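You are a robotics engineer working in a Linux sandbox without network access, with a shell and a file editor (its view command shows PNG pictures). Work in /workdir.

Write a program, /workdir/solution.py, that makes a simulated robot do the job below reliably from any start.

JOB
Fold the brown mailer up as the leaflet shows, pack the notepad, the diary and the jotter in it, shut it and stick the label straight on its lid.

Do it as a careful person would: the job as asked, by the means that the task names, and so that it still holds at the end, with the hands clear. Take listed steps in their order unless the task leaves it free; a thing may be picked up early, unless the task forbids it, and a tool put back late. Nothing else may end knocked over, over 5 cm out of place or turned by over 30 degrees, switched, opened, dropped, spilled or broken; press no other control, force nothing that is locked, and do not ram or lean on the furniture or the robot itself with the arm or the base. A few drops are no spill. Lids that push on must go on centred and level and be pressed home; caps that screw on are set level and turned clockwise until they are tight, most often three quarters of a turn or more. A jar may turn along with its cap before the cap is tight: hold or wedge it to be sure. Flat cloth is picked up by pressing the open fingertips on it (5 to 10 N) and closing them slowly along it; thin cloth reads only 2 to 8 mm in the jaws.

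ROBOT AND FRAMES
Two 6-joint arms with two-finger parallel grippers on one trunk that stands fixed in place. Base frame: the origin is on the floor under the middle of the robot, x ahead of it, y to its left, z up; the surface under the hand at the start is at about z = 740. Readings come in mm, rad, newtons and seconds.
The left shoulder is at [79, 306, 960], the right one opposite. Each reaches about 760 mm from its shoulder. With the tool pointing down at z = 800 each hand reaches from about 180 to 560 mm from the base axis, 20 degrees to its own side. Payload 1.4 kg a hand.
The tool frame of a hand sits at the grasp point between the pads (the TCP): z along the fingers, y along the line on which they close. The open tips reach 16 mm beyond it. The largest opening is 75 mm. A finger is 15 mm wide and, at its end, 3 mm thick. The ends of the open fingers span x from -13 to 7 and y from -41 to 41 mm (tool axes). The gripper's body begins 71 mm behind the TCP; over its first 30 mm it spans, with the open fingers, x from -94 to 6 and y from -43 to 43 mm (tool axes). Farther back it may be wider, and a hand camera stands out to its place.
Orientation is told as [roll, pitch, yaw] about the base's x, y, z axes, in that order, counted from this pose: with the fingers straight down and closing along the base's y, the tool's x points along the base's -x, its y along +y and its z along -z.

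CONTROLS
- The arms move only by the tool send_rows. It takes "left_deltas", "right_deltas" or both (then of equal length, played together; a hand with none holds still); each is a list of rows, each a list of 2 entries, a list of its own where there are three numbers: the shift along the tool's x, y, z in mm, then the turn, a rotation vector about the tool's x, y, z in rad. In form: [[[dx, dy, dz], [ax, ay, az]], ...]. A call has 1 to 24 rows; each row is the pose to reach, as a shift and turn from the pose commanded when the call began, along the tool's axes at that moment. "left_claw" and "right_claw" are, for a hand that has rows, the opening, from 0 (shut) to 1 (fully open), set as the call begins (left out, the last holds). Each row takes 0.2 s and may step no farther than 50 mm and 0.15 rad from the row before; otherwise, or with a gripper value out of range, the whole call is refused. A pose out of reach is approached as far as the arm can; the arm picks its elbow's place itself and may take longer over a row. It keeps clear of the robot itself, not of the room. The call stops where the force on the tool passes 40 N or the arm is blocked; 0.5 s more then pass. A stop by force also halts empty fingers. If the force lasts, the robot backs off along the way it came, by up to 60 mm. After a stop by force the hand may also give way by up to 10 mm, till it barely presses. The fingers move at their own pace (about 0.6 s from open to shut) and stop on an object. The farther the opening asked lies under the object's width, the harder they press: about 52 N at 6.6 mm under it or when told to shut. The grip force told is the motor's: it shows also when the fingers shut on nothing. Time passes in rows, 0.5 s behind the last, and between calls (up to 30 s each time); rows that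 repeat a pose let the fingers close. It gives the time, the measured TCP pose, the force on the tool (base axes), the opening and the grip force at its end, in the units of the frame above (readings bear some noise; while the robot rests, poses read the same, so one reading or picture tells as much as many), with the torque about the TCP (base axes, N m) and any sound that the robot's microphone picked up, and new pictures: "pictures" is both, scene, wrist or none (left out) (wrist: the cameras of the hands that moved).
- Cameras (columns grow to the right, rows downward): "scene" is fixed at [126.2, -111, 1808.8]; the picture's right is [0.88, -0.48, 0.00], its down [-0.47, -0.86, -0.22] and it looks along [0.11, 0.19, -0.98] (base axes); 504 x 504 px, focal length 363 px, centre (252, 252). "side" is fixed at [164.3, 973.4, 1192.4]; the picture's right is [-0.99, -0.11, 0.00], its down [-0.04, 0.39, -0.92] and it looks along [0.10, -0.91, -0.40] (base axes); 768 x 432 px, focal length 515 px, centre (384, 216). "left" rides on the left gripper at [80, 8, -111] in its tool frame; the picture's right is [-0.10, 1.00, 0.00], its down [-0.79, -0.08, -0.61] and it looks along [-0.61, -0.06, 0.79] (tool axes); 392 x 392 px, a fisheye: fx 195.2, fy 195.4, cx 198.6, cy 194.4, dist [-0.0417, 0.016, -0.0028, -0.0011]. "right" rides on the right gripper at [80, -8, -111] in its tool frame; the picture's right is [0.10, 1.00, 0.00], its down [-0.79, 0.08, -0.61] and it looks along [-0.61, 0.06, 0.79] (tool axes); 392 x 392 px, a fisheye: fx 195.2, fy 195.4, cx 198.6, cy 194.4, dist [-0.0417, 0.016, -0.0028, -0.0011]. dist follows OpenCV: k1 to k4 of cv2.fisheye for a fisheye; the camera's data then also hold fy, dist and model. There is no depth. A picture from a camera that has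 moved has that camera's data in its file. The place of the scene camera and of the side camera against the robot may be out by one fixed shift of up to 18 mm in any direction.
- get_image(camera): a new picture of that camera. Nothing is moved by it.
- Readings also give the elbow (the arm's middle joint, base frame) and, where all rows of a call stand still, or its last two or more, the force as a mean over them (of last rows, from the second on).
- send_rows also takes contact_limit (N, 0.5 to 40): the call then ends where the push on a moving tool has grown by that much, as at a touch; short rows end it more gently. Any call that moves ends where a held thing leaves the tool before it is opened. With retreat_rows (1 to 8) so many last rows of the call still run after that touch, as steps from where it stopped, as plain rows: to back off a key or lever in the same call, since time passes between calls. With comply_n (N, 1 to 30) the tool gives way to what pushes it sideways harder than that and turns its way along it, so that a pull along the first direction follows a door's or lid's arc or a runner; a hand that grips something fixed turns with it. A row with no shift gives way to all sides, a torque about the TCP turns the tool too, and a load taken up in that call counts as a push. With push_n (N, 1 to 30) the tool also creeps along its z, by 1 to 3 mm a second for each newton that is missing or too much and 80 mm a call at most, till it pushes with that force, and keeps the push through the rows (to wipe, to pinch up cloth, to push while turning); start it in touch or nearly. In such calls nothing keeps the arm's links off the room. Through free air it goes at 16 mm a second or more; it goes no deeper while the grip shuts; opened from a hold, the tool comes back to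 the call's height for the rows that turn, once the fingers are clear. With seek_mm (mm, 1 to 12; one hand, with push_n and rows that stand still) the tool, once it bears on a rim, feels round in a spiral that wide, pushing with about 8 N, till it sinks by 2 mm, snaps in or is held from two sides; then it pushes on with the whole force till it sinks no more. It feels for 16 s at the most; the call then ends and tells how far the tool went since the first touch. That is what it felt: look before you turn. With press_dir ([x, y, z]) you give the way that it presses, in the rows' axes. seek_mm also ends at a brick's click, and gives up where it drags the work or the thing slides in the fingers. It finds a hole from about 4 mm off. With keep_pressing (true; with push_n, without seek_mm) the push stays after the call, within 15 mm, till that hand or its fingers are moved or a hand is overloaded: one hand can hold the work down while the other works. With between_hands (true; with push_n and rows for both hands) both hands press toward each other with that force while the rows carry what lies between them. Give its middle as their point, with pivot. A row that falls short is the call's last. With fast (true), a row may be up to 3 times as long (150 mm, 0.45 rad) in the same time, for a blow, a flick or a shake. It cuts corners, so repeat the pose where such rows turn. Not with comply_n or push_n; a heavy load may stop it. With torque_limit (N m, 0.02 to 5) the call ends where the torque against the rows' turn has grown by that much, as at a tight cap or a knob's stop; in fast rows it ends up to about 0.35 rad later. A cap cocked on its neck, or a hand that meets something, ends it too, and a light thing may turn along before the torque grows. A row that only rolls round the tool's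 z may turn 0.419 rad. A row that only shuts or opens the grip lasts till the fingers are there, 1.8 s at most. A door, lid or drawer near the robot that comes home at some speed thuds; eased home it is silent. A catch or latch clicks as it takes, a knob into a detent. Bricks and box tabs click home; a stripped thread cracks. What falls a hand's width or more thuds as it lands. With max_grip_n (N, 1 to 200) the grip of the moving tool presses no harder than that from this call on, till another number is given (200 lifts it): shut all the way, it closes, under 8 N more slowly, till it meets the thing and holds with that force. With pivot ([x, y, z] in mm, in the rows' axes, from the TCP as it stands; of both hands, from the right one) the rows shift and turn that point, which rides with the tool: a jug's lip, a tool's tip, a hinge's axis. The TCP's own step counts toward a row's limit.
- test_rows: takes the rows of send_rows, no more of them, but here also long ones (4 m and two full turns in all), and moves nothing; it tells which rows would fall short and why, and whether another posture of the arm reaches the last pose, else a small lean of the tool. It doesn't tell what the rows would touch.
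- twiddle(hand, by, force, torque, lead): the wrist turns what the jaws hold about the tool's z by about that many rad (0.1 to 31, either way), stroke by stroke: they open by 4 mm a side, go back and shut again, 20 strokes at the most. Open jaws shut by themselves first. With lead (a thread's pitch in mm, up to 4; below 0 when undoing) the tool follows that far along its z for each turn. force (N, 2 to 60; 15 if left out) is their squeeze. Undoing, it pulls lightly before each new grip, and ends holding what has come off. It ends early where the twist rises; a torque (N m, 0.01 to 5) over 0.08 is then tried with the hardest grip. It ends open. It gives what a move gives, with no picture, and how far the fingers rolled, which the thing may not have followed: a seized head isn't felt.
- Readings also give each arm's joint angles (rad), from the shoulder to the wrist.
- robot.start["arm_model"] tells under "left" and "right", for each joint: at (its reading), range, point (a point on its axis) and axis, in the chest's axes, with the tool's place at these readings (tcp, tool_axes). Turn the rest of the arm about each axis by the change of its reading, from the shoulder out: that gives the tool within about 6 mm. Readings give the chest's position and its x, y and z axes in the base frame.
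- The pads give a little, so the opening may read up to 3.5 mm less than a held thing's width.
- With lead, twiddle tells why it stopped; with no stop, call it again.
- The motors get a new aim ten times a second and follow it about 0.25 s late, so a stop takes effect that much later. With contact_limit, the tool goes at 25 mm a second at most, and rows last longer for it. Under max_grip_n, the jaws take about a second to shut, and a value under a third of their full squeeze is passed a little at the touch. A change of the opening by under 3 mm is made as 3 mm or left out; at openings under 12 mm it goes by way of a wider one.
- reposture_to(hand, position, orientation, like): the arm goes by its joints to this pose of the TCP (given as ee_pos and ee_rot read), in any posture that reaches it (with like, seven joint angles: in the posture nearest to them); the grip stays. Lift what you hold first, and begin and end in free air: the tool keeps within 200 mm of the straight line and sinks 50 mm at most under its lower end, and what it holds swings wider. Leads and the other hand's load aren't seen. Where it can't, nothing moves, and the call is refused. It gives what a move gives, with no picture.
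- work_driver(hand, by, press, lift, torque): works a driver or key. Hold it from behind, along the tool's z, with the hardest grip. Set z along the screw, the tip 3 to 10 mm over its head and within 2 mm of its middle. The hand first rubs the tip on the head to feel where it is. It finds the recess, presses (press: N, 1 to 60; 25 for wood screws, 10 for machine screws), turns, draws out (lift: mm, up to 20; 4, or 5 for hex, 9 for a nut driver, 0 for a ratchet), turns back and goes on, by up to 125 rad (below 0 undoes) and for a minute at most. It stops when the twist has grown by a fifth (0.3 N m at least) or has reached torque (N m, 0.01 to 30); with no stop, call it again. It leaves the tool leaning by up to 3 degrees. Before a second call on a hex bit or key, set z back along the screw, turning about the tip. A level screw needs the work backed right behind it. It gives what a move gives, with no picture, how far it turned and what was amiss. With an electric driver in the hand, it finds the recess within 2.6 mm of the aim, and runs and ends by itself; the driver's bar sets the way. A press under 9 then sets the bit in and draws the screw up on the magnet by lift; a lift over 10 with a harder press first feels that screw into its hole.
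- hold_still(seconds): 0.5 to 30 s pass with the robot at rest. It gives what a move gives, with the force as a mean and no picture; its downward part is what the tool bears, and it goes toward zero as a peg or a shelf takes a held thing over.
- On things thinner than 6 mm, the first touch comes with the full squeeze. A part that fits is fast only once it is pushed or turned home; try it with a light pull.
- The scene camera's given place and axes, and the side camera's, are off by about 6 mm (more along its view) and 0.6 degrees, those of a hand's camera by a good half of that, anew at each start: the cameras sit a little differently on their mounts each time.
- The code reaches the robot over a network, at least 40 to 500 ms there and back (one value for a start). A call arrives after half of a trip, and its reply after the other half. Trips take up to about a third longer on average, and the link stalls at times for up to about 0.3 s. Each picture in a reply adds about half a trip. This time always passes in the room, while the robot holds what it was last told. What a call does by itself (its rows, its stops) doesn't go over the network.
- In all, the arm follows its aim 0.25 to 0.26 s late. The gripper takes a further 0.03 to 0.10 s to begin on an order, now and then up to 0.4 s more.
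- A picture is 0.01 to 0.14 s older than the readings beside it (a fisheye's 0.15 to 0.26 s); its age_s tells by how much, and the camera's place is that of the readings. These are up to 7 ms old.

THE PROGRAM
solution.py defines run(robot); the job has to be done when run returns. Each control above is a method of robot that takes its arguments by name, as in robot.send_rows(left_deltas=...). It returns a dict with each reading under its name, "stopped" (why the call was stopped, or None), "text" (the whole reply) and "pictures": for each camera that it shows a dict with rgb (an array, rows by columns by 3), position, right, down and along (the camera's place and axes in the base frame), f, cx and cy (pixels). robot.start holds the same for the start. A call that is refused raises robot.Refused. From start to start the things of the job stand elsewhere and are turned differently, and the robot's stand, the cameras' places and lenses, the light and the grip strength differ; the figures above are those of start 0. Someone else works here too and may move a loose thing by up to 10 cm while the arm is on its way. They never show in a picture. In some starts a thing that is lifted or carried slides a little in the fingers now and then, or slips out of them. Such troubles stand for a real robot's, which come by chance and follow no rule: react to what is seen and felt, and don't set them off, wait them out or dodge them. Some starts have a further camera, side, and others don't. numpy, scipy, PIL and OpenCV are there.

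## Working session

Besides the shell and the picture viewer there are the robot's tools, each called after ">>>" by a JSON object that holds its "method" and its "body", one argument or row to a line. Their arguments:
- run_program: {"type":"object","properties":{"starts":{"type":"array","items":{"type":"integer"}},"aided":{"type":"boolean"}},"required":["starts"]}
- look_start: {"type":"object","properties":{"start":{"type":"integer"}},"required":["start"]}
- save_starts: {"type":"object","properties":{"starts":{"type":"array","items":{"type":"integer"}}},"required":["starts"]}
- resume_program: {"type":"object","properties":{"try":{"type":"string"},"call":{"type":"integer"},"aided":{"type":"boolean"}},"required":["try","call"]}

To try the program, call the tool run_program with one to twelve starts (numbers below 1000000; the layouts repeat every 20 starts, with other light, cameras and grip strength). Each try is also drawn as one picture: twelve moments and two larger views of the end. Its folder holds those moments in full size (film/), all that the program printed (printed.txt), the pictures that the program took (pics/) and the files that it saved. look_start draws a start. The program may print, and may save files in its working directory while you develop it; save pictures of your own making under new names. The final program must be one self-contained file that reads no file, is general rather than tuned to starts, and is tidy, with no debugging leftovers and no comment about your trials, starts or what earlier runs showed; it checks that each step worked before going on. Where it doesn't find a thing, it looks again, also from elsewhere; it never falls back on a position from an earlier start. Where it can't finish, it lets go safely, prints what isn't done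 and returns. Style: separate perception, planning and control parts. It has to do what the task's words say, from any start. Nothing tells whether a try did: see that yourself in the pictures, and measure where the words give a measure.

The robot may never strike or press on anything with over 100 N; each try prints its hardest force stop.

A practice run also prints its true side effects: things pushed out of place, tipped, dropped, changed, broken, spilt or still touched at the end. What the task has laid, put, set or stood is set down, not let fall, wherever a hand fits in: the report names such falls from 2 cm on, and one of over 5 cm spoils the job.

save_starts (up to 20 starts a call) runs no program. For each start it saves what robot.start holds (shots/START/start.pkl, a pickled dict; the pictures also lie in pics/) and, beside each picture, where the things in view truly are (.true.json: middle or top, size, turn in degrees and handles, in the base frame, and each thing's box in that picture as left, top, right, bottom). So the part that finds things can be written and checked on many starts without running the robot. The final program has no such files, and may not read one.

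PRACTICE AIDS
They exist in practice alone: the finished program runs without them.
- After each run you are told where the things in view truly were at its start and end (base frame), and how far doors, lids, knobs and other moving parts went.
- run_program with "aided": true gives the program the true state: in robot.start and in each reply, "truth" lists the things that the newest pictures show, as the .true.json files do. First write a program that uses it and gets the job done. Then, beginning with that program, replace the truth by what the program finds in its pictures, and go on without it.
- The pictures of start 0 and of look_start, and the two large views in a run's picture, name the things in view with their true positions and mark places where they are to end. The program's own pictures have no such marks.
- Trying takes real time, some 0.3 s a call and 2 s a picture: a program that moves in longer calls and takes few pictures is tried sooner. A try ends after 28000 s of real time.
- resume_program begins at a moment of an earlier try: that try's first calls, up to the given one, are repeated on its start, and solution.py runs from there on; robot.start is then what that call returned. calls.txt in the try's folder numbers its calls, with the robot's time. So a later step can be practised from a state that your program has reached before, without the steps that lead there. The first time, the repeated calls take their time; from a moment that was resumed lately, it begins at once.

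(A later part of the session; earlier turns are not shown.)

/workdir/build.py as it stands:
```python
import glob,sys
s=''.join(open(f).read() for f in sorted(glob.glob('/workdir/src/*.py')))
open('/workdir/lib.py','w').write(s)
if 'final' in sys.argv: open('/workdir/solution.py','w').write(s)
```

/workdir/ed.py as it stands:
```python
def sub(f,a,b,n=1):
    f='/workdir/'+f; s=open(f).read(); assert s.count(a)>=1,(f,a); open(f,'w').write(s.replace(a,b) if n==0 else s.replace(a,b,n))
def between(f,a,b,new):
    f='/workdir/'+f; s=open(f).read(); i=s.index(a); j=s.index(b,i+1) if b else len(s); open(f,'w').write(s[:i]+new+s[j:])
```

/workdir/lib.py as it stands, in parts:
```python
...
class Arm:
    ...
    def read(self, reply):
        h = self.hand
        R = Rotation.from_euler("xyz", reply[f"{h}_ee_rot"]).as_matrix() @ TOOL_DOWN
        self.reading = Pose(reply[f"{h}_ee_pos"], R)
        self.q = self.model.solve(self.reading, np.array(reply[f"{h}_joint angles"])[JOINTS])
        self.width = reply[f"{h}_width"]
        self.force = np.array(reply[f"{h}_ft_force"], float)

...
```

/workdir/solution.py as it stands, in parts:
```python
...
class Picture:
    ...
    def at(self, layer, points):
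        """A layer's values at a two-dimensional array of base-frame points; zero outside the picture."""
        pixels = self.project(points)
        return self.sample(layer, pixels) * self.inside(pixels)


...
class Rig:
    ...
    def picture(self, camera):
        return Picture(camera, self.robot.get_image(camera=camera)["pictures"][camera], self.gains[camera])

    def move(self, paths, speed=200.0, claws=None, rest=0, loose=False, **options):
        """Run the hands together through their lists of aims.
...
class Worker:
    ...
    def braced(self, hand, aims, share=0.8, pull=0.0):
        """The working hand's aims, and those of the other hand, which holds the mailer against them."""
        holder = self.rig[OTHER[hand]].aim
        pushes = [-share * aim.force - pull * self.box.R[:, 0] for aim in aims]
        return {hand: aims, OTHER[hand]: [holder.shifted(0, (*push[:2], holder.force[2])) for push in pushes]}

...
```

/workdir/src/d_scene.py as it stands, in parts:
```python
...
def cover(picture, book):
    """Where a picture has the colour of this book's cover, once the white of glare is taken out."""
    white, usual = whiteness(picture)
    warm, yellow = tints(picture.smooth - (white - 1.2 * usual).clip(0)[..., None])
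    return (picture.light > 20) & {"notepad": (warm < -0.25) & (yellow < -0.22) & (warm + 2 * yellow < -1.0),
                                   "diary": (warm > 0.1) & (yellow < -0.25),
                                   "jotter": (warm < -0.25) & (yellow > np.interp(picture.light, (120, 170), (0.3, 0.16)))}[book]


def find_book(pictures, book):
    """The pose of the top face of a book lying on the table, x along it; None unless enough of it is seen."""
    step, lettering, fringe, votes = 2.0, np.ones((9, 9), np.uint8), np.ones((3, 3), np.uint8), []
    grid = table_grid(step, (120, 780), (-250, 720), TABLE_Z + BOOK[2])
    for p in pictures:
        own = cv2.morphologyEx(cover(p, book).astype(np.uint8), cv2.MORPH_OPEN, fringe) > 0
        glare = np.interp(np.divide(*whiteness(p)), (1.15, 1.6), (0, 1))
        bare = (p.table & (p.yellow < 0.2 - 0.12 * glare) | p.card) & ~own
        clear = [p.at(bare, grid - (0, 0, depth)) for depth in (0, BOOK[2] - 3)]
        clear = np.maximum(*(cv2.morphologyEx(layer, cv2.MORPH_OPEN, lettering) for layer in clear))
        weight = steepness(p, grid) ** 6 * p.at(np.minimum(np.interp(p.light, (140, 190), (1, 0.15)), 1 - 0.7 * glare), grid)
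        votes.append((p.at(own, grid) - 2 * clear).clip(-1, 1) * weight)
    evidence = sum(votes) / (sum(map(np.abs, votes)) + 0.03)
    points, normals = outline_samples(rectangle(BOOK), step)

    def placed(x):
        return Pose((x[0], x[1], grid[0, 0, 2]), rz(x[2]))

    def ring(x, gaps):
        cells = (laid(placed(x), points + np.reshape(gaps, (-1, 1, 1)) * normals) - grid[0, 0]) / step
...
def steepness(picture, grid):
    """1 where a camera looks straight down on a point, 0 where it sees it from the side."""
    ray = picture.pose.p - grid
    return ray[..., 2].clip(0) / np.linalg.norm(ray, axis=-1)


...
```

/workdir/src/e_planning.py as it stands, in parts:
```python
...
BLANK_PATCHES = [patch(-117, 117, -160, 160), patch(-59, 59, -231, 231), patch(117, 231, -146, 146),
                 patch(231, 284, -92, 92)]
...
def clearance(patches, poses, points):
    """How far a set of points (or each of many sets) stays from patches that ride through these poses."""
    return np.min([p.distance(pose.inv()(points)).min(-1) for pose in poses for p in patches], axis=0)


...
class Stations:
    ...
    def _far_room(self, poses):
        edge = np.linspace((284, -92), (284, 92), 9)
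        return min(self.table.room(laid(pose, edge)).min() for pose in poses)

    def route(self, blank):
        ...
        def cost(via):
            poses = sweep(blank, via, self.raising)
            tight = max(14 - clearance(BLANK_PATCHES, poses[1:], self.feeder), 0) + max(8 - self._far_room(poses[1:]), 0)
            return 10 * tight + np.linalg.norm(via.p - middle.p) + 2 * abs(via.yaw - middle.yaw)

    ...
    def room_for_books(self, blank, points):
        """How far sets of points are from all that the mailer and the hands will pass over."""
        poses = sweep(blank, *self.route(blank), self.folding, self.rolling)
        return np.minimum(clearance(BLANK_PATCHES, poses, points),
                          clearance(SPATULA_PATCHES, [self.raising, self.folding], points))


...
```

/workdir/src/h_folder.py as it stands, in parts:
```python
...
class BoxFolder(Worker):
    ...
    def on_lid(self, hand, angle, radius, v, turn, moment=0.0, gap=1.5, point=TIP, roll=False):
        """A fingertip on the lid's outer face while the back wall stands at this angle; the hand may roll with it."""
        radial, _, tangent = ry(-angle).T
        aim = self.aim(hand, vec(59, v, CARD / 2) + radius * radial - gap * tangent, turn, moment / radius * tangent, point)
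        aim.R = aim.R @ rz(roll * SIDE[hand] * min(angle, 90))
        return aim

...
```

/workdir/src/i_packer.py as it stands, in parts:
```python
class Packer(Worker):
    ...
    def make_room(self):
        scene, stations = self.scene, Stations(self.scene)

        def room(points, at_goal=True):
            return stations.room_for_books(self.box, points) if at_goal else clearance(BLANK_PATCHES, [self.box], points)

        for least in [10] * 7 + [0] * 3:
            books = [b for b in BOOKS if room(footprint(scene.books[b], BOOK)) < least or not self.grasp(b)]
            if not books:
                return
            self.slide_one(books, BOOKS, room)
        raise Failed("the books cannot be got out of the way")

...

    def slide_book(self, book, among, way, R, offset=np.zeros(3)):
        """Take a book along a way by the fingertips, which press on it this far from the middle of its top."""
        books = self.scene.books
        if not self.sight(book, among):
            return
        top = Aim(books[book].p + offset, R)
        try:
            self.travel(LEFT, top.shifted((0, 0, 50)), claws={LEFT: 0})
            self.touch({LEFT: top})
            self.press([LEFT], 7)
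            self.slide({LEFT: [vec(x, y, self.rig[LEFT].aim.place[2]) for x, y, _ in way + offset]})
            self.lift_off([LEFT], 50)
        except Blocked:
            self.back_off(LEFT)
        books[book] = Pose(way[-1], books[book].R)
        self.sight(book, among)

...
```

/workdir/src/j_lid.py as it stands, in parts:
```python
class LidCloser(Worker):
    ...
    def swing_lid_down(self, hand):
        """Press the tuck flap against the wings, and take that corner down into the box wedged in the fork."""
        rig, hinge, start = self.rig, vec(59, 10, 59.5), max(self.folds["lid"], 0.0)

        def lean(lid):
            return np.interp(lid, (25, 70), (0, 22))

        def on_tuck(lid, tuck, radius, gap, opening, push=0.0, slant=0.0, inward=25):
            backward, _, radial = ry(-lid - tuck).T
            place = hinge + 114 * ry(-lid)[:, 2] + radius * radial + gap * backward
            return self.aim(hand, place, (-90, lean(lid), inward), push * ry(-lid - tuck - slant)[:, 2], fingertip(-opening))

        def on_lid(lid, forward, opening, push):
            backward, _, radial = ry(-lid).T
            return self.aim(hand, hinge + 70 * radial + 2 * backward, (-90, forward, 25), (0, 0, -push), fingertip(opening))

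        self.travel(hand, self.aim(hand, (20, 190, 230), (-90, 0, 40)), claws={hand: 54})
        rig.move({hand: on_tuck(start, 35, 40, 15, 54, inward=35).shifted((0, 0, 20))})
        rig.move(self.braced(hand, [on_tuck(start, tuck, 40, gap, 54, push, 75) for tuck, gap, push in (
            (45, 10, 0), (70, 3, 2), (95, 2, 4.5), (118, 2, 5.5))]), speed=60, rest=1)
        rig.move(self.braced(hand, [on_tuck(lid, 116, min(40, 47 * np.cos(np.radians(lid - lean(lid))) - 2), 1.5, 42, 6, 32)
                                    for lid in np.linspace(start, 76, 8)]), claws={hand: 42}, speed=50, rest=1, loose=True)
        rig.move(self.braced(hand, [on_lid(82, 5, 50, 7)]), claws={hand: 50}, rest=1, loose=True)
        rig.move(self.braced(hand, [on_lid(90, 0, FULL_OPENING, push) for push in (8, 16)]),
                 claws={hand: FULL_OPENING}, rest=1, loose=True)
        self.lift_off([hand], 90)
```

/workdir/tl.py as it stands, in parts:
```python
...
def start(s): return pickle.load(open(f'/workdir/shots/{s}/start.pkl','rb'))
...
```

```bash
cd /workdir && for f in src/*.py; do awk -v f=$f 'length>120 {print f":"NR": "$0}' $f; done; which black autopep8 yapf pyflakes flake8 2>/dev/null; cat ed.py
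```

```text
src/b_arm.py:111:         seeds = [self.solve(aim.pose, (heading, 0.4, 1.6, 1.0, 1.57, roll), margin=JOINT_MARGIN) for roll in (-1.0, 1.0)]
src/c_vision.py:21:     return np.exp(vec(TABLE_TINT[0] - np.median(warm[table]), 0, np.median(yellow[table]) - TABLE_TINT[1]), dtype=np.float32)
src/d_scene.py:94: ANGLE_RANGES = {"tilt": (0, 70), "front": (0, 125), "back": (0, 105), "ear": (-64, 115), "outer": (0, 97), "top": (0, 100),
src/d_scene.py:123:     sigmas = np.r_[6, 6, 2, [6 if name in changed else 3 for name in names], np.outer(play, [1] * 3 + [0.2] * 3).ravel()]
src/d_scene.py:158:                                    "jotter": (warm < -0.25) & (yellow > np.interp(picture.light, (120, 170), (0.3, 0.16)))}[book]
src/d_scene.py:171:         weight = steepness(p, grid) ** 6 * p.at(np.minimum(np.interp(p.light, (140, 190), (1, 0.15)), 1 - 0.7 * glare), grid)
src/d_scene.py:188:         x = min((vec(seed[0] + a, seed[1] + b, yaw) for a in shifts for b in shifts for yaw in range(0, 180, 15)), key=blur)
src/d_scene.py:189:         return minimize(blur, x, method="Nelder-Mead", options={"initial_simplex": x + 4 * np.eye(4, 3), "xatol": 0.1}).x
src/d_scene.py:192:         sides = np.array([[ring(x, (5, 9))[normals[:, axis] * sign > 0.9].mean() for sign in (1, -1)] for axis in (0, 1)])
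src/d_scene.py:271:         self.distance = self.STEP * (ndimage.distance_transform_edt(free) - ndimage.distance_transform_edt(1 - free))[4:-4, 4:-4]
src/e_planning.py:48:     finger = ((5, 16, 3), (-9, 16, 3), (5, 0, 8), (-20, 0, 8), (-40, -20, 13), (-65, -40, 19), (-94, -55, 23), (5, -55, 23))
src/e_planning.py:68:     for yaw, forward, inward, elbow in ((0, 5, 10, ELBOW_BENT), (0, 15, 10, ELBOW_BENT), (0, 25, 8, 0.4), (0, 33, 5, 0.3),
src/e_planning.py:104:             tight = max(14 - clearance(BLANK_PATCHES, poses[1:], self.feeder), 0) + max(8 - self._far_room(poses[1:]), 0)
src/f_control.py:206:                 rest = {h: self[h].commands([aim for aim, *_ in rows[first + int(row[1]) - 1:]]) for h, rows in plan.items()}
src/h_folder.py:129:                   hand: self.aim(hand, (180, 160, 50), turn, point=OUTER_PAD)}, claws={hand: FULL_OPENING, holder: 0}, rest=1)
src/h_folder.py:135:         rig.move(self.braced(hand, [self.aim(hand, start, turn, -push * out - 3.5 * up, OUTER_PAD) for push in (5, 5, preload)]),
src/h_folder.py:150:         aim = self.aim(hand, vec(59, v, CARD / 2) + radius * radial - gap * tangent, turn, moment / radius * tangent, point)
src/h_folder.py:159:         rig.move({hand: self.aim(hand, (185, 165, 40), flat, point=OUTER_PAD), holder: self.aim(holder, (*spot, 50), held)},
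src/h_folder.py:162:         rig.move({hand: [self.aim(hand, place, flat, point=OUTER_PAD) for place in ((185, 160, 6), (185, 135, 5))]}, speed=50)
src/h_folder.py:166:             self.on_lid(hand, angle, radius, v, flat, moment, point=OUTER_PAD, roll=True) for angle, radius, moment, v in (
src/h_folder.py:200:                                   frame=self.wall("front", 100 * s, tilt * (1 - s))) for s in (0.4, 0.7, 1.0)]}, speed=80, rest=1)
src/h_folder.py:244:             rig.move(self.braced(hand, [on(*step) for step in ((145, 750), (157, 1050), (164, 1300))]), speed=80, rest=2)
src/h_folder.py:275:         rig.move({hand: [self.on_front_wall(hand, angle, (0, 0, -8)), self.on_front_wall(hand, 90, (0, 0, -8))]}, rest=1)
src/h_folder.py:321:         """The other hand lifts the box by its front wall, so that a finger gets under the side flap and swings it up."""
src/h_folder.py:339:         self.rig.move({hand: [self.aim(hand, (-15, 130, 140), turn), self.aim(hand, (-11, 50, 90), turn)]}, claws={hand: 0})
src/h_folder.py:381:         self.rig.move({hand: [self.aim(hand, place, turn) for place in ((-25, 200, 150), (-15, 228, 95))]}, claws={hand: 0})
src/h_folder.py:445:             self.aim(hand, (-8, 75, 32), upright, (0, 2, -3), finger), self.aim(hand, (-8, 76, 25), upright, (0, 2, -2), finger)],
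src/h_folder.py:520:                   hand: [self.aim(hand, (-12, 250, 150), low), self.aim(hand, (-12, 245, 50), low)]}, claws={hand: 0}, rest=1)
src/h_folder.py:522:         rig.move({hand: self.on_side(hand, (30, 0, 0), 34, -12, low, 200), holder: held(0, (0, 0, -20))}, speed=60, rest=1)
src/i_packer.py:33:             return stations.room_for_books(self.box, points) if at_goal else clearance(BLANK_PATCHES, [self.box], points)
src/i_packer.py:92:                 self.slide_one([book], among, lambda points, _: clearance([patch(-70, 70, -120, 150)], [self.box], points))
src/i_packer.py:118:         rig.move({LEFT: [self.in_box(lean, *place, 100) for place in ((-15, 200), (-15, 60), (-8, 0))]}, speed=150, rest=1)
src/i_packer.py:120:         rig.move({LEFT: [self.in_box(lean, 0, 0, rest + 1), self.in_box(lean, 0, 0, rest, (0, 0, -2))]}, speed=25, rest=1)
src/j_lid.py:13:             self.repeat(f"the {hand} wing does not fold", hand, lambda: self.fold_wing(hand), lambda: self.pinches(hand, 2))
src/j_lid.py:82:         rig.move({hand: [self.at_lid_edge(hand, 80, v, opening=opening, z=z) for v, z in ((168, 125), (134, 106))]}, speed=120)
src/j_lid.py:84:             (0, 0, 8), (25, 3.5, 4), (50, 4.5, 2), (75, 4.5, 2), (100, 4, 2), (125, 3.5, 2), (140, 3, 2))]), speed=80, rest=1)
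src/j_lid.py:108:             return self.aim(hand, place, (-90, lean(lid), inward), push * ry(-lid - tuck - slant)[:, 2], fingertip(-opening))
src/j_lid.py:112:             return self.aim(hand, hinge + 70 * radial + 2 * backward, (-90, forward, 25), (0, 0, -push), fingertip(opening))
src/j_lid.py:118:         rig.move(self.braced(hand, [on_tuck(lid, 116, min(40, 47 * np.cos(np.radians(lid - lean(lid))) - 2), 1.5, 42, 6, 32)
src/j_lid.py:119:                                     for lid in np.linspace(start, 76, 8)]), claws={hand: 42}, speed=50, rest=1, loose=True)
src/k_label.py:30:             holds = [hold for hold in label_holds(rig[RIGHT].model, scene) if rig.can_follow(RIGHT, hold.taking(scene.label))]
src/k_label.py:107:             above, down = self.left_way([self.aim(LEFT, spot + (0, 0, z), turn) for z in (45, 0)] for turn in self.HOLDING_TURNS)
def sub(f,a,b,n=1):
    f='/workdir/'+f; s=open(f).read(); assert s.count(a)>=1,(f,a); open(f,'w').write(s.replace(a,b) if n==0 else s.replace(a,b,n))
def between(f,a,b,new):
    f='/workdir/'+f; s=open(f).read(); i=s.index(a); j=s.index(b,i+1) if b else len(s); open(f,'w').write(s[:i]+new+s[j:])
```

```bash
cd /workdir && cat > wrap_lines.py <<'EOF'
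"""Break lines over 120 columns at the shallowest comma / keyword inside brackets (layout only)."""
import glob, io, tokenize
LIMIT = 120
def rewrap(text):
    lines = text.split('\n')
    toks = list(tokenize.generate_tokens(io.StringIO(text).readline))
    stack, cands = [], {}
    for i, t in enumerate(toks):
        row = t.start[0]
        if t.type == tokenize.OP and t.string in '([{':
            nxt = toks[i + 1]
            hang = nxt.type == tokenize.NL
            stack.append(toks[i + 2].start[1] if hang else t.end[1])
        elif t.type == tokenize.OP and t.string in ')]}':
            stack.pop()
        elif stack and len(lines[row - 1]) > LIMIT and toks[i + 1].start[0] == row and toks[i + 1].type != tokenize.NL:
            if t.type == tokenize.OP and t.string == ',':
                cands.setdefault(row, []).append((len(stack), t.end[1], stack[-1]))
            elif t.type == tokenize.NAME and t.string in ('for', 'if') and lines[row - 1][:t.start[1]].strip():
                cands.setdefault(row, []).append((len(stack) - 0.5, t.start[1], stack[-1]))
    for row in sorted(cands, reverse=True):
        line = lines[row - 1]
        ok = [(d, -c, ind) for d, c, ind in cands[row] if len(line[:c].rstrip()) <= LIMIT and ind + len(line[c:].strip()) <= LIMIT]
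        if ok:
            d, c, ind = min(ok)
            lines[row - 1:row] = [line[:-c].rstrip(), ' ' * ind + line[-c:].strip()]
    return '\n'.join(lines)
for f in sorted(glob.glob('src/*.py')):
    s = open(f).read(); open(f, 'w').write(rewrap(s))
EOF
python3 wrap_lines.py; diff -r src_bak_176 src | grep '^>' ; echo ------; for f in src/*.py; do awk -v f=$f 'length>120 {print f":"NR": "$0}' $f; done
```

```text
>         seeds = [self.solve(aim.pose, (heading, 0.4, 1.6, 1.0, 1.57, roll), margin=JOINT_MARGIN)
>                  for roll in (-1.0, 1.0)]
>     return np.exp(vec(TABLE_TINT[0] - np.median(warm[table]), 0, np.median(yellow[table]) - TABLE_TINT[1]),
>                   dtype=np.float32)
> ANGLE_RANGES = {"tilt": (0, 70), "front": (0, 125), "back": (0, 105), "ear": (-64, 115), "outer": (0, 97),
>                 "top": (0, 100),
>     sigmas = np.r_[6, 6, 2, [6 if name in changed else 3 for name in names],
>                    np.outer(play, [1] * 3 + [0.2] * 3).ravel()]
>                                    "jotter": (warm < -0.25) & (yellow > np.interp(picture.light, (120, 170),
>                                                                                   (0.3, 0.16)))}[book]
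>         weight = steepness(p, grid) ** 6 * p.at(np.minimum(np.interp(p.light, (140, 190), (1, 0.15)), 1 - 0.7 * glare),
>                                                 grid)
>         x = min((vec(seed[0] + a, seed[1] + b, yaw) for a in shifts for b in shifts for yaw in range(0, 180, 15)),
>                 key=blur)
>         return minimize(blur, x, method="Nelder-Mead",
>                         options={"initial_simplex": x + 4 * np.eye(4, 3), "xatol": 0.1}).x
>         sides = np.array([[ring(x, (5, 9))[normals[:, axis] * sign > 0.9].mean() for sign in (1, -1)]
>                           for axis in (0, 1)])
>     finger = ((5, 16, 3), (-9, 16, 3), (5, 0, 8), (-20, 0, 8), (-40, -20, 13), (-65, -40, 19), (-94, -55, 23),
>               (5, -55, 23))
>     for yaw, forward, inward, elbow in ((0, 5, 10, ELBOW_BENT), (0, 15, 10, ELBOW_BENT), (0, 25, 8, 0.4),
>                                         (0, 33, 5, 0.3),
>             tight = max(14 - clearance(BLANK_PATCHES, poses[1:], self.feeder), 0) + max(8 - self._far_room(poses[1:]),
>                                                                                         0)
>                 rest = {h: self[h].commands([aim for aim, *_ in rows[first + int(row[1]) - 1:]])
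>                         for h, rows in plan.items()}
>                   hand: self.aim(hand, (180, 160, 50), turn, point=OUTER_PAD)}, claws={hand: FULL_OPENING, holder: 0},
>                  rest=1)
>         rig.move(self.braced(hand, [self.aim(hand, start, turn, -push * out - 3.5 * up, OUTER_PAD)
>                                     for push in (5, 5, preload)]),
>         aim = self.aim(hand, vec(59, v, CARD / 2) + radius * radial - gap * tangent, turn, moment / radius * tangent,
>                        point)
>         rig.move({hand: self.aim(hand, (185, 165, 40), flat, point=OUTER_PAD),
>                   holder: self.aim(holder, (*spot, 50), held)},
>         rig.move({hand: [self.aim(hand, place, flat, point=OUTER_PAD) for place in ((185, 160, 6), (185, 135, 5))]},
>                  speed=50)
>             self.on_lid(hand, angle, radius, v, flat, moment, point=OUTER_PAD, roll=True)
>             for angle, radius, moment, v in (
>                                   frame=self.wall("front", 100 * s, tilt * (1 - s))) for s in (0.4, 0.7, 1.0)]},
>                  speed=80, rest=1)
>             rig.move(self.braced(hand, [on(*step) for step in ((145, 750), (157, 1050), (164, 1300))]), speed=80,
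>                      rest=2)
>         rig.move({hand: [self.on_front_wall(hand, angle, (0, 0, -8)), self.on_front_wall(hand, 90, (0, 0, -8))]},
>                  rest=1)
>         self.rig.move({hand: [self.aim(hand, (-15, 130, 140), turn), self.aim(hand, (-11, 50, 90), turn)]},
>                       claws={hand: 0})
>         self.rig.move({hand: [self.aim(hand, place, turn) for place in ((-25, 200, 150), (-15, 228, 95))]},
>                       claws={hand: 0})
>             self.aim(hand, (-8, 75, 32), upright, (0, 2, -3), finger),
>             self.aim(hand, (-8, 76, 25), upright, (0, 2, -2), finger)],
>                   hand: [self.aim(hand, (-12, 250, 150), low), self.aim(hand, (-12, 245, 50), low)]}, claws={hand: 0},
>                  rest=1)
>         rig.move({hand: self.on_side(hand, (30, 0, 0), 34, -12, low, 200), holder: held(0, (0, 0, -20))}, speed=60,
>                  rest=1)
>             return stations.room_for_books(self.box, points) if at_goal else clearance(BLANK_PATCHES, [self.box],
>                                                                                        points)
>                 self.slide_one([book], among, lambda points,
>                                _: clearance([patch(-70, 70, -120, 150)], [self.box], points))
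>         rig.move({LEFT: [self.in_box(lean, *place, 100) for place in ((-15, 200), (-15, 60), (-8, 0))]}, speed=150,
>                  rest=1)
>         rig.move({LEFT: [self.in_box(lean, 0, 0, rest + 1), self.in_box(lean, 0, 0, rest, (0, 0, -2))]}, speed=25,
>                  rest=1)
>             self.repeat(f"the {hand} wing does not fold", hand, lambda: self.fold_wing(hand),
>                         lambda: self.pinches(hand, 2))
>         rig.move({hand: [self.at_lid_edge(hand, 80, v, opening=opening, z=z) for v, z in ((168, 125), (134, 106))]},
>                  speed=120)
>             (0, 0, 8), (25, 3.5, 4), (50, 4.5, 2), (75, 4.5, 2), (100, 4, 2), (125, 3.5, 2), (140, 3, 2))]), speed=80,
>                  rest=1)
>             return self.aim(hand, place, (-90, lean(lid), inward), push * ry(-lid - tuck - slant)[:, 2],
>                             fingertip(-opening))
>             return self.aim(hand, hinge + 70 * radial + 2 * backward, (-90, forward, 25), (0, 0, -push),
>                             fingertip(opening))
>         rig.move(self.braced(hand,
>                              [on_tuck(lid, 116, min(40, 47 * np.cos(np.radians(lid - lean(lid))) - 2), 1.5, 42, 6, 32)
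>                                     for lid in np.linspace(start, 76, 8)]), claws={hand: 42}, speed=50, rest=1,
>                  loose=True)
>             holds = [hold for hold in label_holds(rig[RIGHT].model, scene)
>                      if rig.can_follow(RIGHT, hold.taking(scene.label))]
>             above, down = self.left_way([self.aim(LEFT, spot + (0, 0, z), turn) for z in (45, 0)]
>                                         for turn in self.HOLDING_TURNS)
------
src/d_scene.py:278:         self.distance = self.STEP * (ndimage.distance_transform_edt(free) - ndimage.distance_transform_edt(1 - free))[4:-4, 4:-4]
src/h_folder.py:330:         """The other hand lifts the box by its front wall, so that a finger gets under the side flap and swings it up."""
```

```bash
cd /workdir && cat > fix_wrap.py <<'EOF'
from ed import *
sub('src/d_scene.py','''"outer": (0, 97),
                "top": (0, 100),
                "inner": (0, 110),''','''"outer": (0, 97),
                "top": (0, 100), "inner": (0, 110),''')
between('src/d_scene.py','    return (picture.light > 20) & {"notepad"','\n\ndef find_book','''    colours = {"notepad": (warm < -0.25) & (yellow < -0.22) & (warm + 2 * yellow < -1.0),
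               "diary": (warm > 0.1) & (yellow < -0.25),
               "jotter": (warm < -0.25) & (yellow > np.interp(picture.light, (120, 170), (0.3, 0.16)))}
    return (picture.light > 20) & colours[book]
''')
between('src/d_scene.py','        weight = steepness(p, grid) ** 6','        votes.append','''        trust = np.minimum(np.interp(p.light, (140, 190), (1, 0.15)), 1 - 0.7 * glare)
        weight = steepness(p, grid) ** 6 * p.at(trust, grid)
''')
sub('src/d_scene.py','''        self.distance = self.STEP * (ndimage.distance_transform_edt(free) - ndimage.distance_transform_edt(1 - free))[4:-4, 4:-4]
''','''        signed = ndimage.distance_transform_edt(free) - ndimage.distance_transform_edt(1 - free)
        self.distance = self.STEP * signed[4:-4, 4:-4]
''')
sub('src/e_planning.py','''(0, 25, 8, 0.4),
                                        (0, 33, 5, 0.3),
                                        (-80, 0, 15, 0.4),''','''(0, 25, 8, 0.4),
                                        (0, 33, 5, 0.3), (-80, 0, 15, 0.4),''')
between('src/e_planning.py','            tight = max(14 - clearance(BLANK','            return 10 * tight','''            tight = max(14 - clearance(BLANK_PATCHES, poses[1:], self.feeder), 0)
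            tight += max(8 - self._far_room(poses[1:]), 0)
''')
sub('src/h_folder.py','"""The other hand lifts the box by its front wall, so that a finger gets under the side flap and swings it up."""',
    '"""The other hand lifts the box by its front wall, so that a finger gets under the flap and swings it up."""')
between('src/i_packer.py','            return stations.room_for_books(self.box, points) if at_goal','\n        for least','''            if at_goal:
                return stations.room_for_books(self.box, points)
            return clearance(BLANK_PATCHES, [self.box], points)
''')
sub('src/i_packer.py','''[book], among, lambda points,
                               _: clearance(''','''[book], among,
                               lambda points, _: clearance(''')
sub('src/i_packer.py','offset=np.zeros(3))','offset=(0, 0, 0))')
sub('src/j_lid.py','''(140, 3, 2))]), speed=80,
                 rest=1)''','''(140, 3, 2))]),
            speed=80, rest=1)''')
between('src/j_lid.py','        rig.move(self.braced(hand,\n','        rig.move(self.braced(hand, [on_lid(82','''        swing = [on_tuck(lid, 116, min(40, 47 * np.cos(np.radians(lid - lean(lid))) - 2), 1.5, 42, 6, 32)
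                 for lid in np.linspace(start, 76, 8)]
        rig.move(self.braced(hand, swing), claws={hand: 42}, speed=50, rest=1, loose=True)
''')
EOF
python3 fix_wrap.py && python3 build.py final && awk 'length>120' solution.py | wc -l && python3 - <<'EOF'
import ast, difflib
a=ast.unparse(ast.parse(open('/workdir/final_176.py').read())).split('\n')
b=ast.unparse(ast.parse(open('/workdir/solution.py').read())).split('\n')
for l in difflib.unified_diff(a,b,lineterm='',n=0): print(l[:260])
EOF
grep -n "way + offset\|\.p + offset" solution.py; cat dryall
```

```text
0
--- 
+++ 
@@ -609 +609,2 @@
-    return (picture.light > 20) & {'notepad': (warm < -0.25) & (yellow < -0.22) & (warm + 2 * yellow < -1.0), 'diary': (warm > 0.1) & (yellow < -0.25), 'jotter': (warm < -0.25) & (yellow > np.interp(picture.light, (120, 170), (0.3, 0.16)))}[book]
+    colours = {'notepad': (warm < -0.25) & (yellow < -0.22) & (warm + 2 * yellow < -1.0), 'diary': (warm > 0.1) & (yellow < -0.25), 'jotter': (warm < -0.25) & (yellow > np.interp(picture.light, (120, 170), (0.3, 0.16)))}
+    return (picture.light > 20) & colours[book]
@@ -621 +622,2 @@
-        weight = steepness(p, grid) ** 6 * p.at(np.minimum(np.interp(p.light, (140, 190), (1, 0.15)), 1 - 0.7 * glare), grid)
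+        trust = np.minimum(np.interp(p.light, (140, 190), (1, 0.15)), 1 - 0.7 * glare)
+        weight = steepness(p, grid) ** 6 * p.at(trust, grid)
@@ -711 +713,2 @@
-        self.distance = self.STEP * (ndimage.distance_transform_edt(free) - ndimage.distance_transform_edt(1 - free))[4:-4, 4:-4]
+        signed = ndimage.distance_transform_edt(free) - ndimage.distance_transform_edt(1 - free)
+        self.distance = self.STEP * signed[4:-4, 4:-4]
@@ -853 +856,2 @@
-            tight = max(14 - clearance(BLANK_PATCHES, poses[1:], self.feeder), 0) + max(8 - self._far_room(poses[1:]), 0)
+            tight = max(14 - clearance(BLANK_PATCHES, poses[1:], self.feeder), 0)
+            tight += max(8 - self._far_room(poses[1:]), 0)
@@ -1761 +1765 @@
-        """The other hand lifts the box by its front wall, so that a finger gets under the side flap and swings it up."""
+        """The other hand lifts the box by its front wall, so that a finger gets under the flap and swings it up."""
@@ -1976 +1980,3 @@
-            return stations.room_for_books(self.box, points) if at_goal else clearance(BLANK_PATCHES, [self.box], points)
+            if at_goal:
+                return stations.room_for_books(self.box, points)
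+            return clearance(BLANK_PATCHES, [self.box], points)
@@ -1995 +2001 @@
-    def slide_book(self, book, among, way, R, offset=np.zeros(3)):
+    def slide_book(self, book, among, way, R, offset=(0, 0, 0)):
@@ -2189 +2195,2 @@
-        rig.move(self.braced(hand, [on_tuck(lid, 116, min(40, 47 * np.cos(np.radians(lid - lean(lid))) - 2), 1.5, 42, 6, 32) for lid in np.linspace(start, 76, 8)]), claws={hand: 42}, speed=50, rest=1, loose=True)
+        swing = [on_tuck(lid, 116, min(40, 47 * np.cos(np.radians(lid - lean(lid))) - 2), 1.5, 42, 6, 32) for lid in np.linspace(start, 76, 8)]
+        rig.move(self.braced(hand, swing), claws={hand: 42}, speed=50, rest=1, loose=True)
1095:            if feasible(model, [Aim(book.p + offset + (0, 0, z), R) for z in (0, 50)], 0, elbow=0.5):
2273:        top = Aim(books[book].p + offset, R)
2278:            self.slide({LEFT: [vec(x, y, self.rig[LEFT].aim.place[2]) for x, y, _ in way + offset]})
#!/bin/bash
cd /workdir; python3 dry.py 0 1 2 3 4 5 6 7 8 9 > o1 2>&1 &
python3 dry.py 10 11 12 13 14 15 16 17 18 19 > o2 2>&1; wait; cat o1 o2 | sed -E 's/\[[0-9]+ calls.*//'
```

```bash
cd /workdir && timeout 300 python3 dry.py 4 15 2>&1 | tail -5 | cut -c1-220; python3 build.py final; cp solution.py final_177.py
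```

```text
4: A(335,0) B(396,105) R(400,0) P(360,0) slid d(557,352)>(500,408) j(635,451)>(476,540) end(360,0)/0 |  [301 calls 34 looks 13s]
15: A(335,0) B(396,75) R(400,0) P(360,0) slid n(342,322)>(332,372) d(472,390)>(392,468) j(472,270)>(476,372) end(360,0)/0 | fold_wingR:feeder=7 [309 calls 34 looks 16s]
```

>>> {"method": "run_program", "body": {
  "starts": [500,503,507,510,511,513,514,519,524,535,526,538],
  "aided": false
}}

```text
start 500: the program ran to its end; ended at 889 s after 565 calls; force stops 0; side effects: none; picture: runs/177_start500/film.png
truly, at the start (base frame, mm): brown mailer middle [283.0, 55.0, 741.0], turned -73.0 degrees; notepad middle [237.0, 468.0, 748.0], turned -161.0 degrees; brown mailer inside top [287.0, 56.0, 743.0], turned -73.0 degrees; diary middle [304.0, 347.0, 748.0], turned 148.0 degrees; jotter middle [506.0, 322.0, 748.0], turned -61.0 degrees; label middle [294.0, -278.0, 815.0], turned -73.0 degrees; brown mailer front wall middle [200.0, 28.0, 741.0], turned to 0.0 degrees (shut 90.0, open 0.0); brown mailer back wall middle [368.0, 81.0, 741.0], turned to -0.0 degrees (shut 90.0, open 0.0); brown mailer right outer wall middle [325.0, -76.0, 741.0], turned to 0.0 degrees (shut 90.0, open 0.0); brown mailer right front ear middle [240.0, -96.0, 741.0], turned to -0.0 degrees (shut 90.0, open 0.0); brown mailer right wall top middle [335.0, -107.0, 741.0], turned to 0.0 degrees (shut 90.0, open 0.0); brown mailer right back ear middle [406.0, -44.0, 741.0], turned to 0.0 degrees (shut 90.0, open 0.0); brown mailer left outer wall middle [242.0, 186.0, 741.0], turned to 0.0 degrees (shut 90.0, open 0.0); brown mailer left front ear middle [161.0, 154.0, 741.0], turned to -0.0 degrees (shut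 90.0, open 0.0); brown mailer right inner wall middle [344.0, -138.0, 741.0], turned to 0.0 degrees (shut 90.0, open 0.0); brown mailer left back ear middle [327.0, 206.0, 741.0], turned to 0.0 degrees (shut 90.0, open 0.0)
truly, at the end (base frame, mm): brown mailer middle [438.0, 2.0, 741.0], turned -83.0 degrees; notepad middle [440.0, -5.0, 751.0], turned 98.0 degrees; brown mailer inside top [442.0, 3.0, 743.0], turned -83.0 degrees; diary middle [437.0, 3.0, 767.0], turned 97.0 degrees; jotter middle [439.0, 1.0, 783.0], turned -82.0 degrees; label middle [441.0, -16.0, 799.0], turned -83.0 degrees; brown mailer lid middle [439.0, 2.0, 797.0], turned to 91.4 degrees (shut 90.0, open 0.0); brown mailer right wall top middle [451.0, -102.0, 800.0], turned to 87.7 degrees (shut 90.0, open 0.0); brown mailer back wall middle [496.0, 9.0, 771.0], turned to 90.9 degrees (shut 90.0, open 0.0); brown mailer left wall top middle [425.0, 107.0, 799.0], turned to 93.1 degrees (shut 90.0, open 0.0); brown mailer right lid wing middle [449.0, -89.0, 776.0], turned to 103.2 degrees (shut 90.0, open 0.0); brown mailer tuck flap middle [382.0, -5.0, 769.0], turned to 88.1 degrees (shut 90.0, open 0.0); brown mailer front wall middle [379.0, -5.0, 770.0], turned to 89.4 degrees (shut 90.0, open 0.0); brown mailer right inner wall middle [450.0, -98.0, 771.0], turned to 91.6 degrees (shut 90.0, open 0.0); brown mailer left lid wing middle [427.0, 94.0, 776.0], turned to 102.3 degrees (shut 90.0, open 0.0); brown mailer right back ear middle [483.0, -98.0, 769.0], turned to 89.5 degrees (shut 90.0, open 0.0)
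truly, parts that move: brown mailer front wall turns from 90 (shut) to 0 (open) degrees: 0 at the start, 0 to 162.1 on the way, 89.4 at the end; brown mailer back wall turns from 90 (shut) to 0 (open) degrees: -0 at the start, -0 to 92.3 on the way, 90.9 at the end; brown mailer right outer wall turns from 90 (shut) to 0 (open) degrees: 0 at the start, 0 to 90.5 on the way, 89.5 at the end; brown mailer right front ear turns from 90 (shut) to 0 (open) degrees: -0 at the start, -78.8 to 169.1 on the way, 89.5 at the end; brown mailer right wall top turns from 90 (shut) to 0 (open) degrees: 0 at the start, 0 to 98.1 on the way, 87.7 at the end; brown mailer right back ear turns from 90 (shut) to 0 (open) degrees: 0 at the start, 0 to 172 on the way, 89.5 at the end; brown mailer left outer wall turns from 90 (shut) to 0 (open) degrees: 0 at the start, 0 to 90.5 on the way, 89.5 at the end; brown mailer left front ear turns from 90 (shut) to 0 (open) degrees: -0 at the start, -78.8 to 169.8 on the way, 89.5 at the end
The mailer is folded, packed, shut and labelled.

start 503: the program ran to its end; ended at 718 s after 502 calls; force stops 0; side effects: none; picture: runs/177_start503/film.png
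truly, at the start (base frame, mm): brown mailer middle [353.0, 103.0, 741.0], turned -89.0 degrees; notepad middle [314.0, 564.0, 748.0], turned 166.0 degrees; brown mailer inside top [357.0, 104.0, 743.0], turned -89.0 degrees; diary middle [454.0, 553.0, 748.0], turned -152.0 degrees; jotter middle [511.0, 375.0, 748.0], turned 42.0 degrees; label middle [245.0, -223.0, 815.0], turned -55.0 degrees; brown mailer right front ear middle [269.0, -29.0, 741.0], turned to -0.0 degrees (shut 90.0, open 0.0); brown mailer right outer wall middle [356.0, -34.0, 741.0], turned to -0.0 degrees (shut 90.0, open 0.0); brown mailer right wall top middle [356.0, -66.0, 741.0], turned to 0.0 degrees (shut 90.0, open 0.0); brown mailer front wall middle [265.0, 102.0, 741.0], turned to 0.0 degrees (shut 90.0, open 0.0); brown mailer right inner wall middle [357.0, -98.0, 741.0], turned to 0.0 degrees (shut 90.0, open 0.0); label feeder middle [276.0, -201.0, 777.0], turned -55.0 degrees; brown mailer right back ear middle [442.0, -26.0, 741.0], turned to 0.0 degrees (shut 90.0, open 0.0); brown mailer back wall middle [441.0, 105.0, 741.0], turned to -0.0 degrees (shut 90.0, open 0.0); brown mailer left front ear middle [264.0, 233.0, 741.0], turned to -0.0 degrees (shut 90.0, open 0.0); brown mailer right lid wing middle [531.0, -12.0, 741.0], turned to 0.0 degrees (shut 90.0, open 0.0)
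truly, at the end (base frame, mm): brown mailer middle [438.0, 53.0, 741.0], turned -89.0 degrees; notepad middle [437.0, 49.0, 751.0], turned 91.0 degrees; brown mailer inside top [442.0, 53.0, 743.0], turned -89.0 degrees; diary middle [434.0, 49.0, 767.0], turned 91.0 degrees; jotter middle [435.0, 49.0, 783.0], turned -89.0 degrees; label middle [432.0, 34.0, 799.0], turned -88.0 degrees; brown mailer lid middle [438.0, 53.0, 797.0], turned to 91.3 degrees (shut 90.0, open 0.0); brown mailer right wall top middle [440.0, -52.0, 800.0], turned to 86.5 degrees (shut 90.0, open 0.0); brown mailer back wall middle [496.0, 54.0, 771.0], turned to 91.0 degrees (shut 90.0, open 0.0); brown mailer left wall top middle [436.0, 158.0, 799.0], turned to 93.3 degrees (shut 90.0, open 0.0); brown mailer right lid wing middle [439.0, -39.0, 776.0], turned to 103.2 degrees (shut 90.0, open 0.0); brown mailer tuck flap middle [382.0, 52.0, 769.0], turned to 88.3 degrees (shut 90.0, open 0.0); brown mailer front wall middle [379.0, 52.0, 770.0], turned to 89.4 degrees (shut 90.0, open 0.0); brown mailer right inner wall middle [439.0, -48.0, 771.0], turned to 92.8 degrees (shut 90.0, open 0.0); brown mailer right back ear middle [472.0, -52.0, 769.0], turned to 89.5 degrees (shut 90.0, open 0.0); brown mailer left lid wing middle [437.0, 146.0, 776.0], turned to 101.7 degrees (shut 90.0, open 0.0)
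truly, parts that move: brown mailer right front ear turns from 90 (shut) to 0 (open) degrees: -0 at the start, -78.9 to 172 on the way, 89.5 at the end; brown mailer right outer wall turns from 90 (shut) to 0 (open) degrees: -0 at the start, -0 to 90.5 on the way, 89.5 at the end; brown mailer right wall top turns from 90 (shut) to 0 (open) degrees: 0 at the start, 0 to 98.3 on the way, 86.5 at the end; brown mailer front wall turns from 90 (shut) to 0 (open) degrees: 0 at the start, 0 to 161.7 on the way, 89.4 at the end; brown mailer right inner wall turns from 90 (shut) to 0 (open) degrees: 0 at the start, 0 to 111.4 on the way, 92.8 at the end; brown mailer right back ear turns from 90 (shut) to 0 (open) degrees: 0 at the start, 0 to 172 on the way, 89.5 at the end; brown mailer back wall turns from 90 (shut) to 0 (open) degrees: -0 at the start, -0 to 92.2 on the way, 91 at the end; brown mailer left front ear turns from 90 (shut) to 0 (open) degrees: -0 at the start, -78.9 to 168 on the way, 89.5 at the end
The mailer is folded, packed, shut and labelled.

start 507: the program ran to its end; ended at 809 s after 547 calls; force stops 0; side effects: none; picture: runs/177_start507/film.png
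truly, at the start (base frame, mm): brown mailer middle [265.0, 85.0, 741.0], turned -102.0 degrees; notepad middle [542.0, 285.0, 748.0], turned 98.0 degrees; brown mailer inside top [269.0, 84.0, 743.0], turned -102.0 degrees; diary middle [421.0, 236.0, 748.0], turned -64.0 degrees; jotter middle [385.0, 360.0, 748.0], turned -20.0 degrees; label middle [347.0, -341.0, 815.0], turned -57.0 degrees; brown mailer left inner wall middle [306.0, 283.0, 741.0], turned to 0.0 degrees (shut 90.0, open 0.0); brown mailer left wall top middle [300.0, 252.0, 741.0], turned to 0.0 degrees (shut 90.0, open 0.0); brown mailer left outer wall middle [293.0, 220.0, 741.0], turned to 0.0 degrees (shut 90.0, open 0.0); brown mailer left front ear middle [207.0, 231.0, 741.0], turned to -0.0 degrees (shut 90.0, open 0.0); brown mailer right outer wall middle [238.0, -50.0, 741.0], turned to 0.0 degrees (shut 90.0, open 0.0); brown mailer right wall top middle [231.0, -81.0, 741.0], turned to 0.0 degrees (shut 90.0, open 0.0); brown mailer right back ear middle [324.0, -61.0, 741.0], turned to 0.0 degrees (shut 90.0, open 0.0); brown mailer left back ear middle [377.0, 196.0, 741.0], turned to 0.0 degrees (shut 90.0, open 0.0); brown mailer right inner wall middle [225.0, -112.0, 741.0], turned to 0.0 degrees (shut 90.0, open 0.0); brown mailer right front ear middle [154.0, -26.0, 741.0], turned to -0.0 degrees (shut 90.0, open 0.0)
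truly, at the end (base frame, mm): brown mailer middle [420.0, -11.0, 741.0], turned -89.0 degrees; notepad middle [421.0, -15.0, 751.0], turned 91.0 degrees; brown mailer inside top [424.0, -11.0, 743.0], turned -89.0 degrees; diary middle [413.0, -11.0, 767.0], turned -89.0 degrees; jotter middle [415.0, -14.0, 783.0], turned -88.0 degrees; label middle [423.0, -32.0, 799.0], turned -89.0 degrees; brown mailer lid middle [421.0, -11.0, 797.0], turned to 91.4 degrees (shut 90.0, open 0.0); brown mailer right wall top middle [423.0, -116.0, 800.0], turned to 90.3 degrees (shut 90.0, open 0.0); brown mailer back wall middle [479.0, -10.0, 771.0], turned to 90.9 degrees (shut 90.0, open 0.0); brown mailer left wall top middle [418.0, 94.0, 800.0], turned to 87.6 degrees (shut 90.0, open 0.0); brown mailer right lid wing middle [423.0, -103.0, 776.0], turned to 103.2 degrees (shut 90.0, open 0.0); brown mailer tuck flap middle [364.0, -12.0, 769.0], turned to 88.2 degrees (shut 90.0, open 0.0); brown mailer front wall middle [361.0, -12.0, 770.0], turned to 89.4 degrees (shut 90.0, open 0.0); brown mailer right inner wall middle [423.0, -112.0, 771.0], turned to 89.0 degrees (shut 90.0, open 0.0); brown mailer right back ear middle [455.0, -115.0, 769.0], turned to 89.5 degrees (shut 90.0, open 0.0); brown mailer left lid wing middle [419.0, 82.0, 776.0], turned to 102.0 degrees (shut 90.0, open 0.0)
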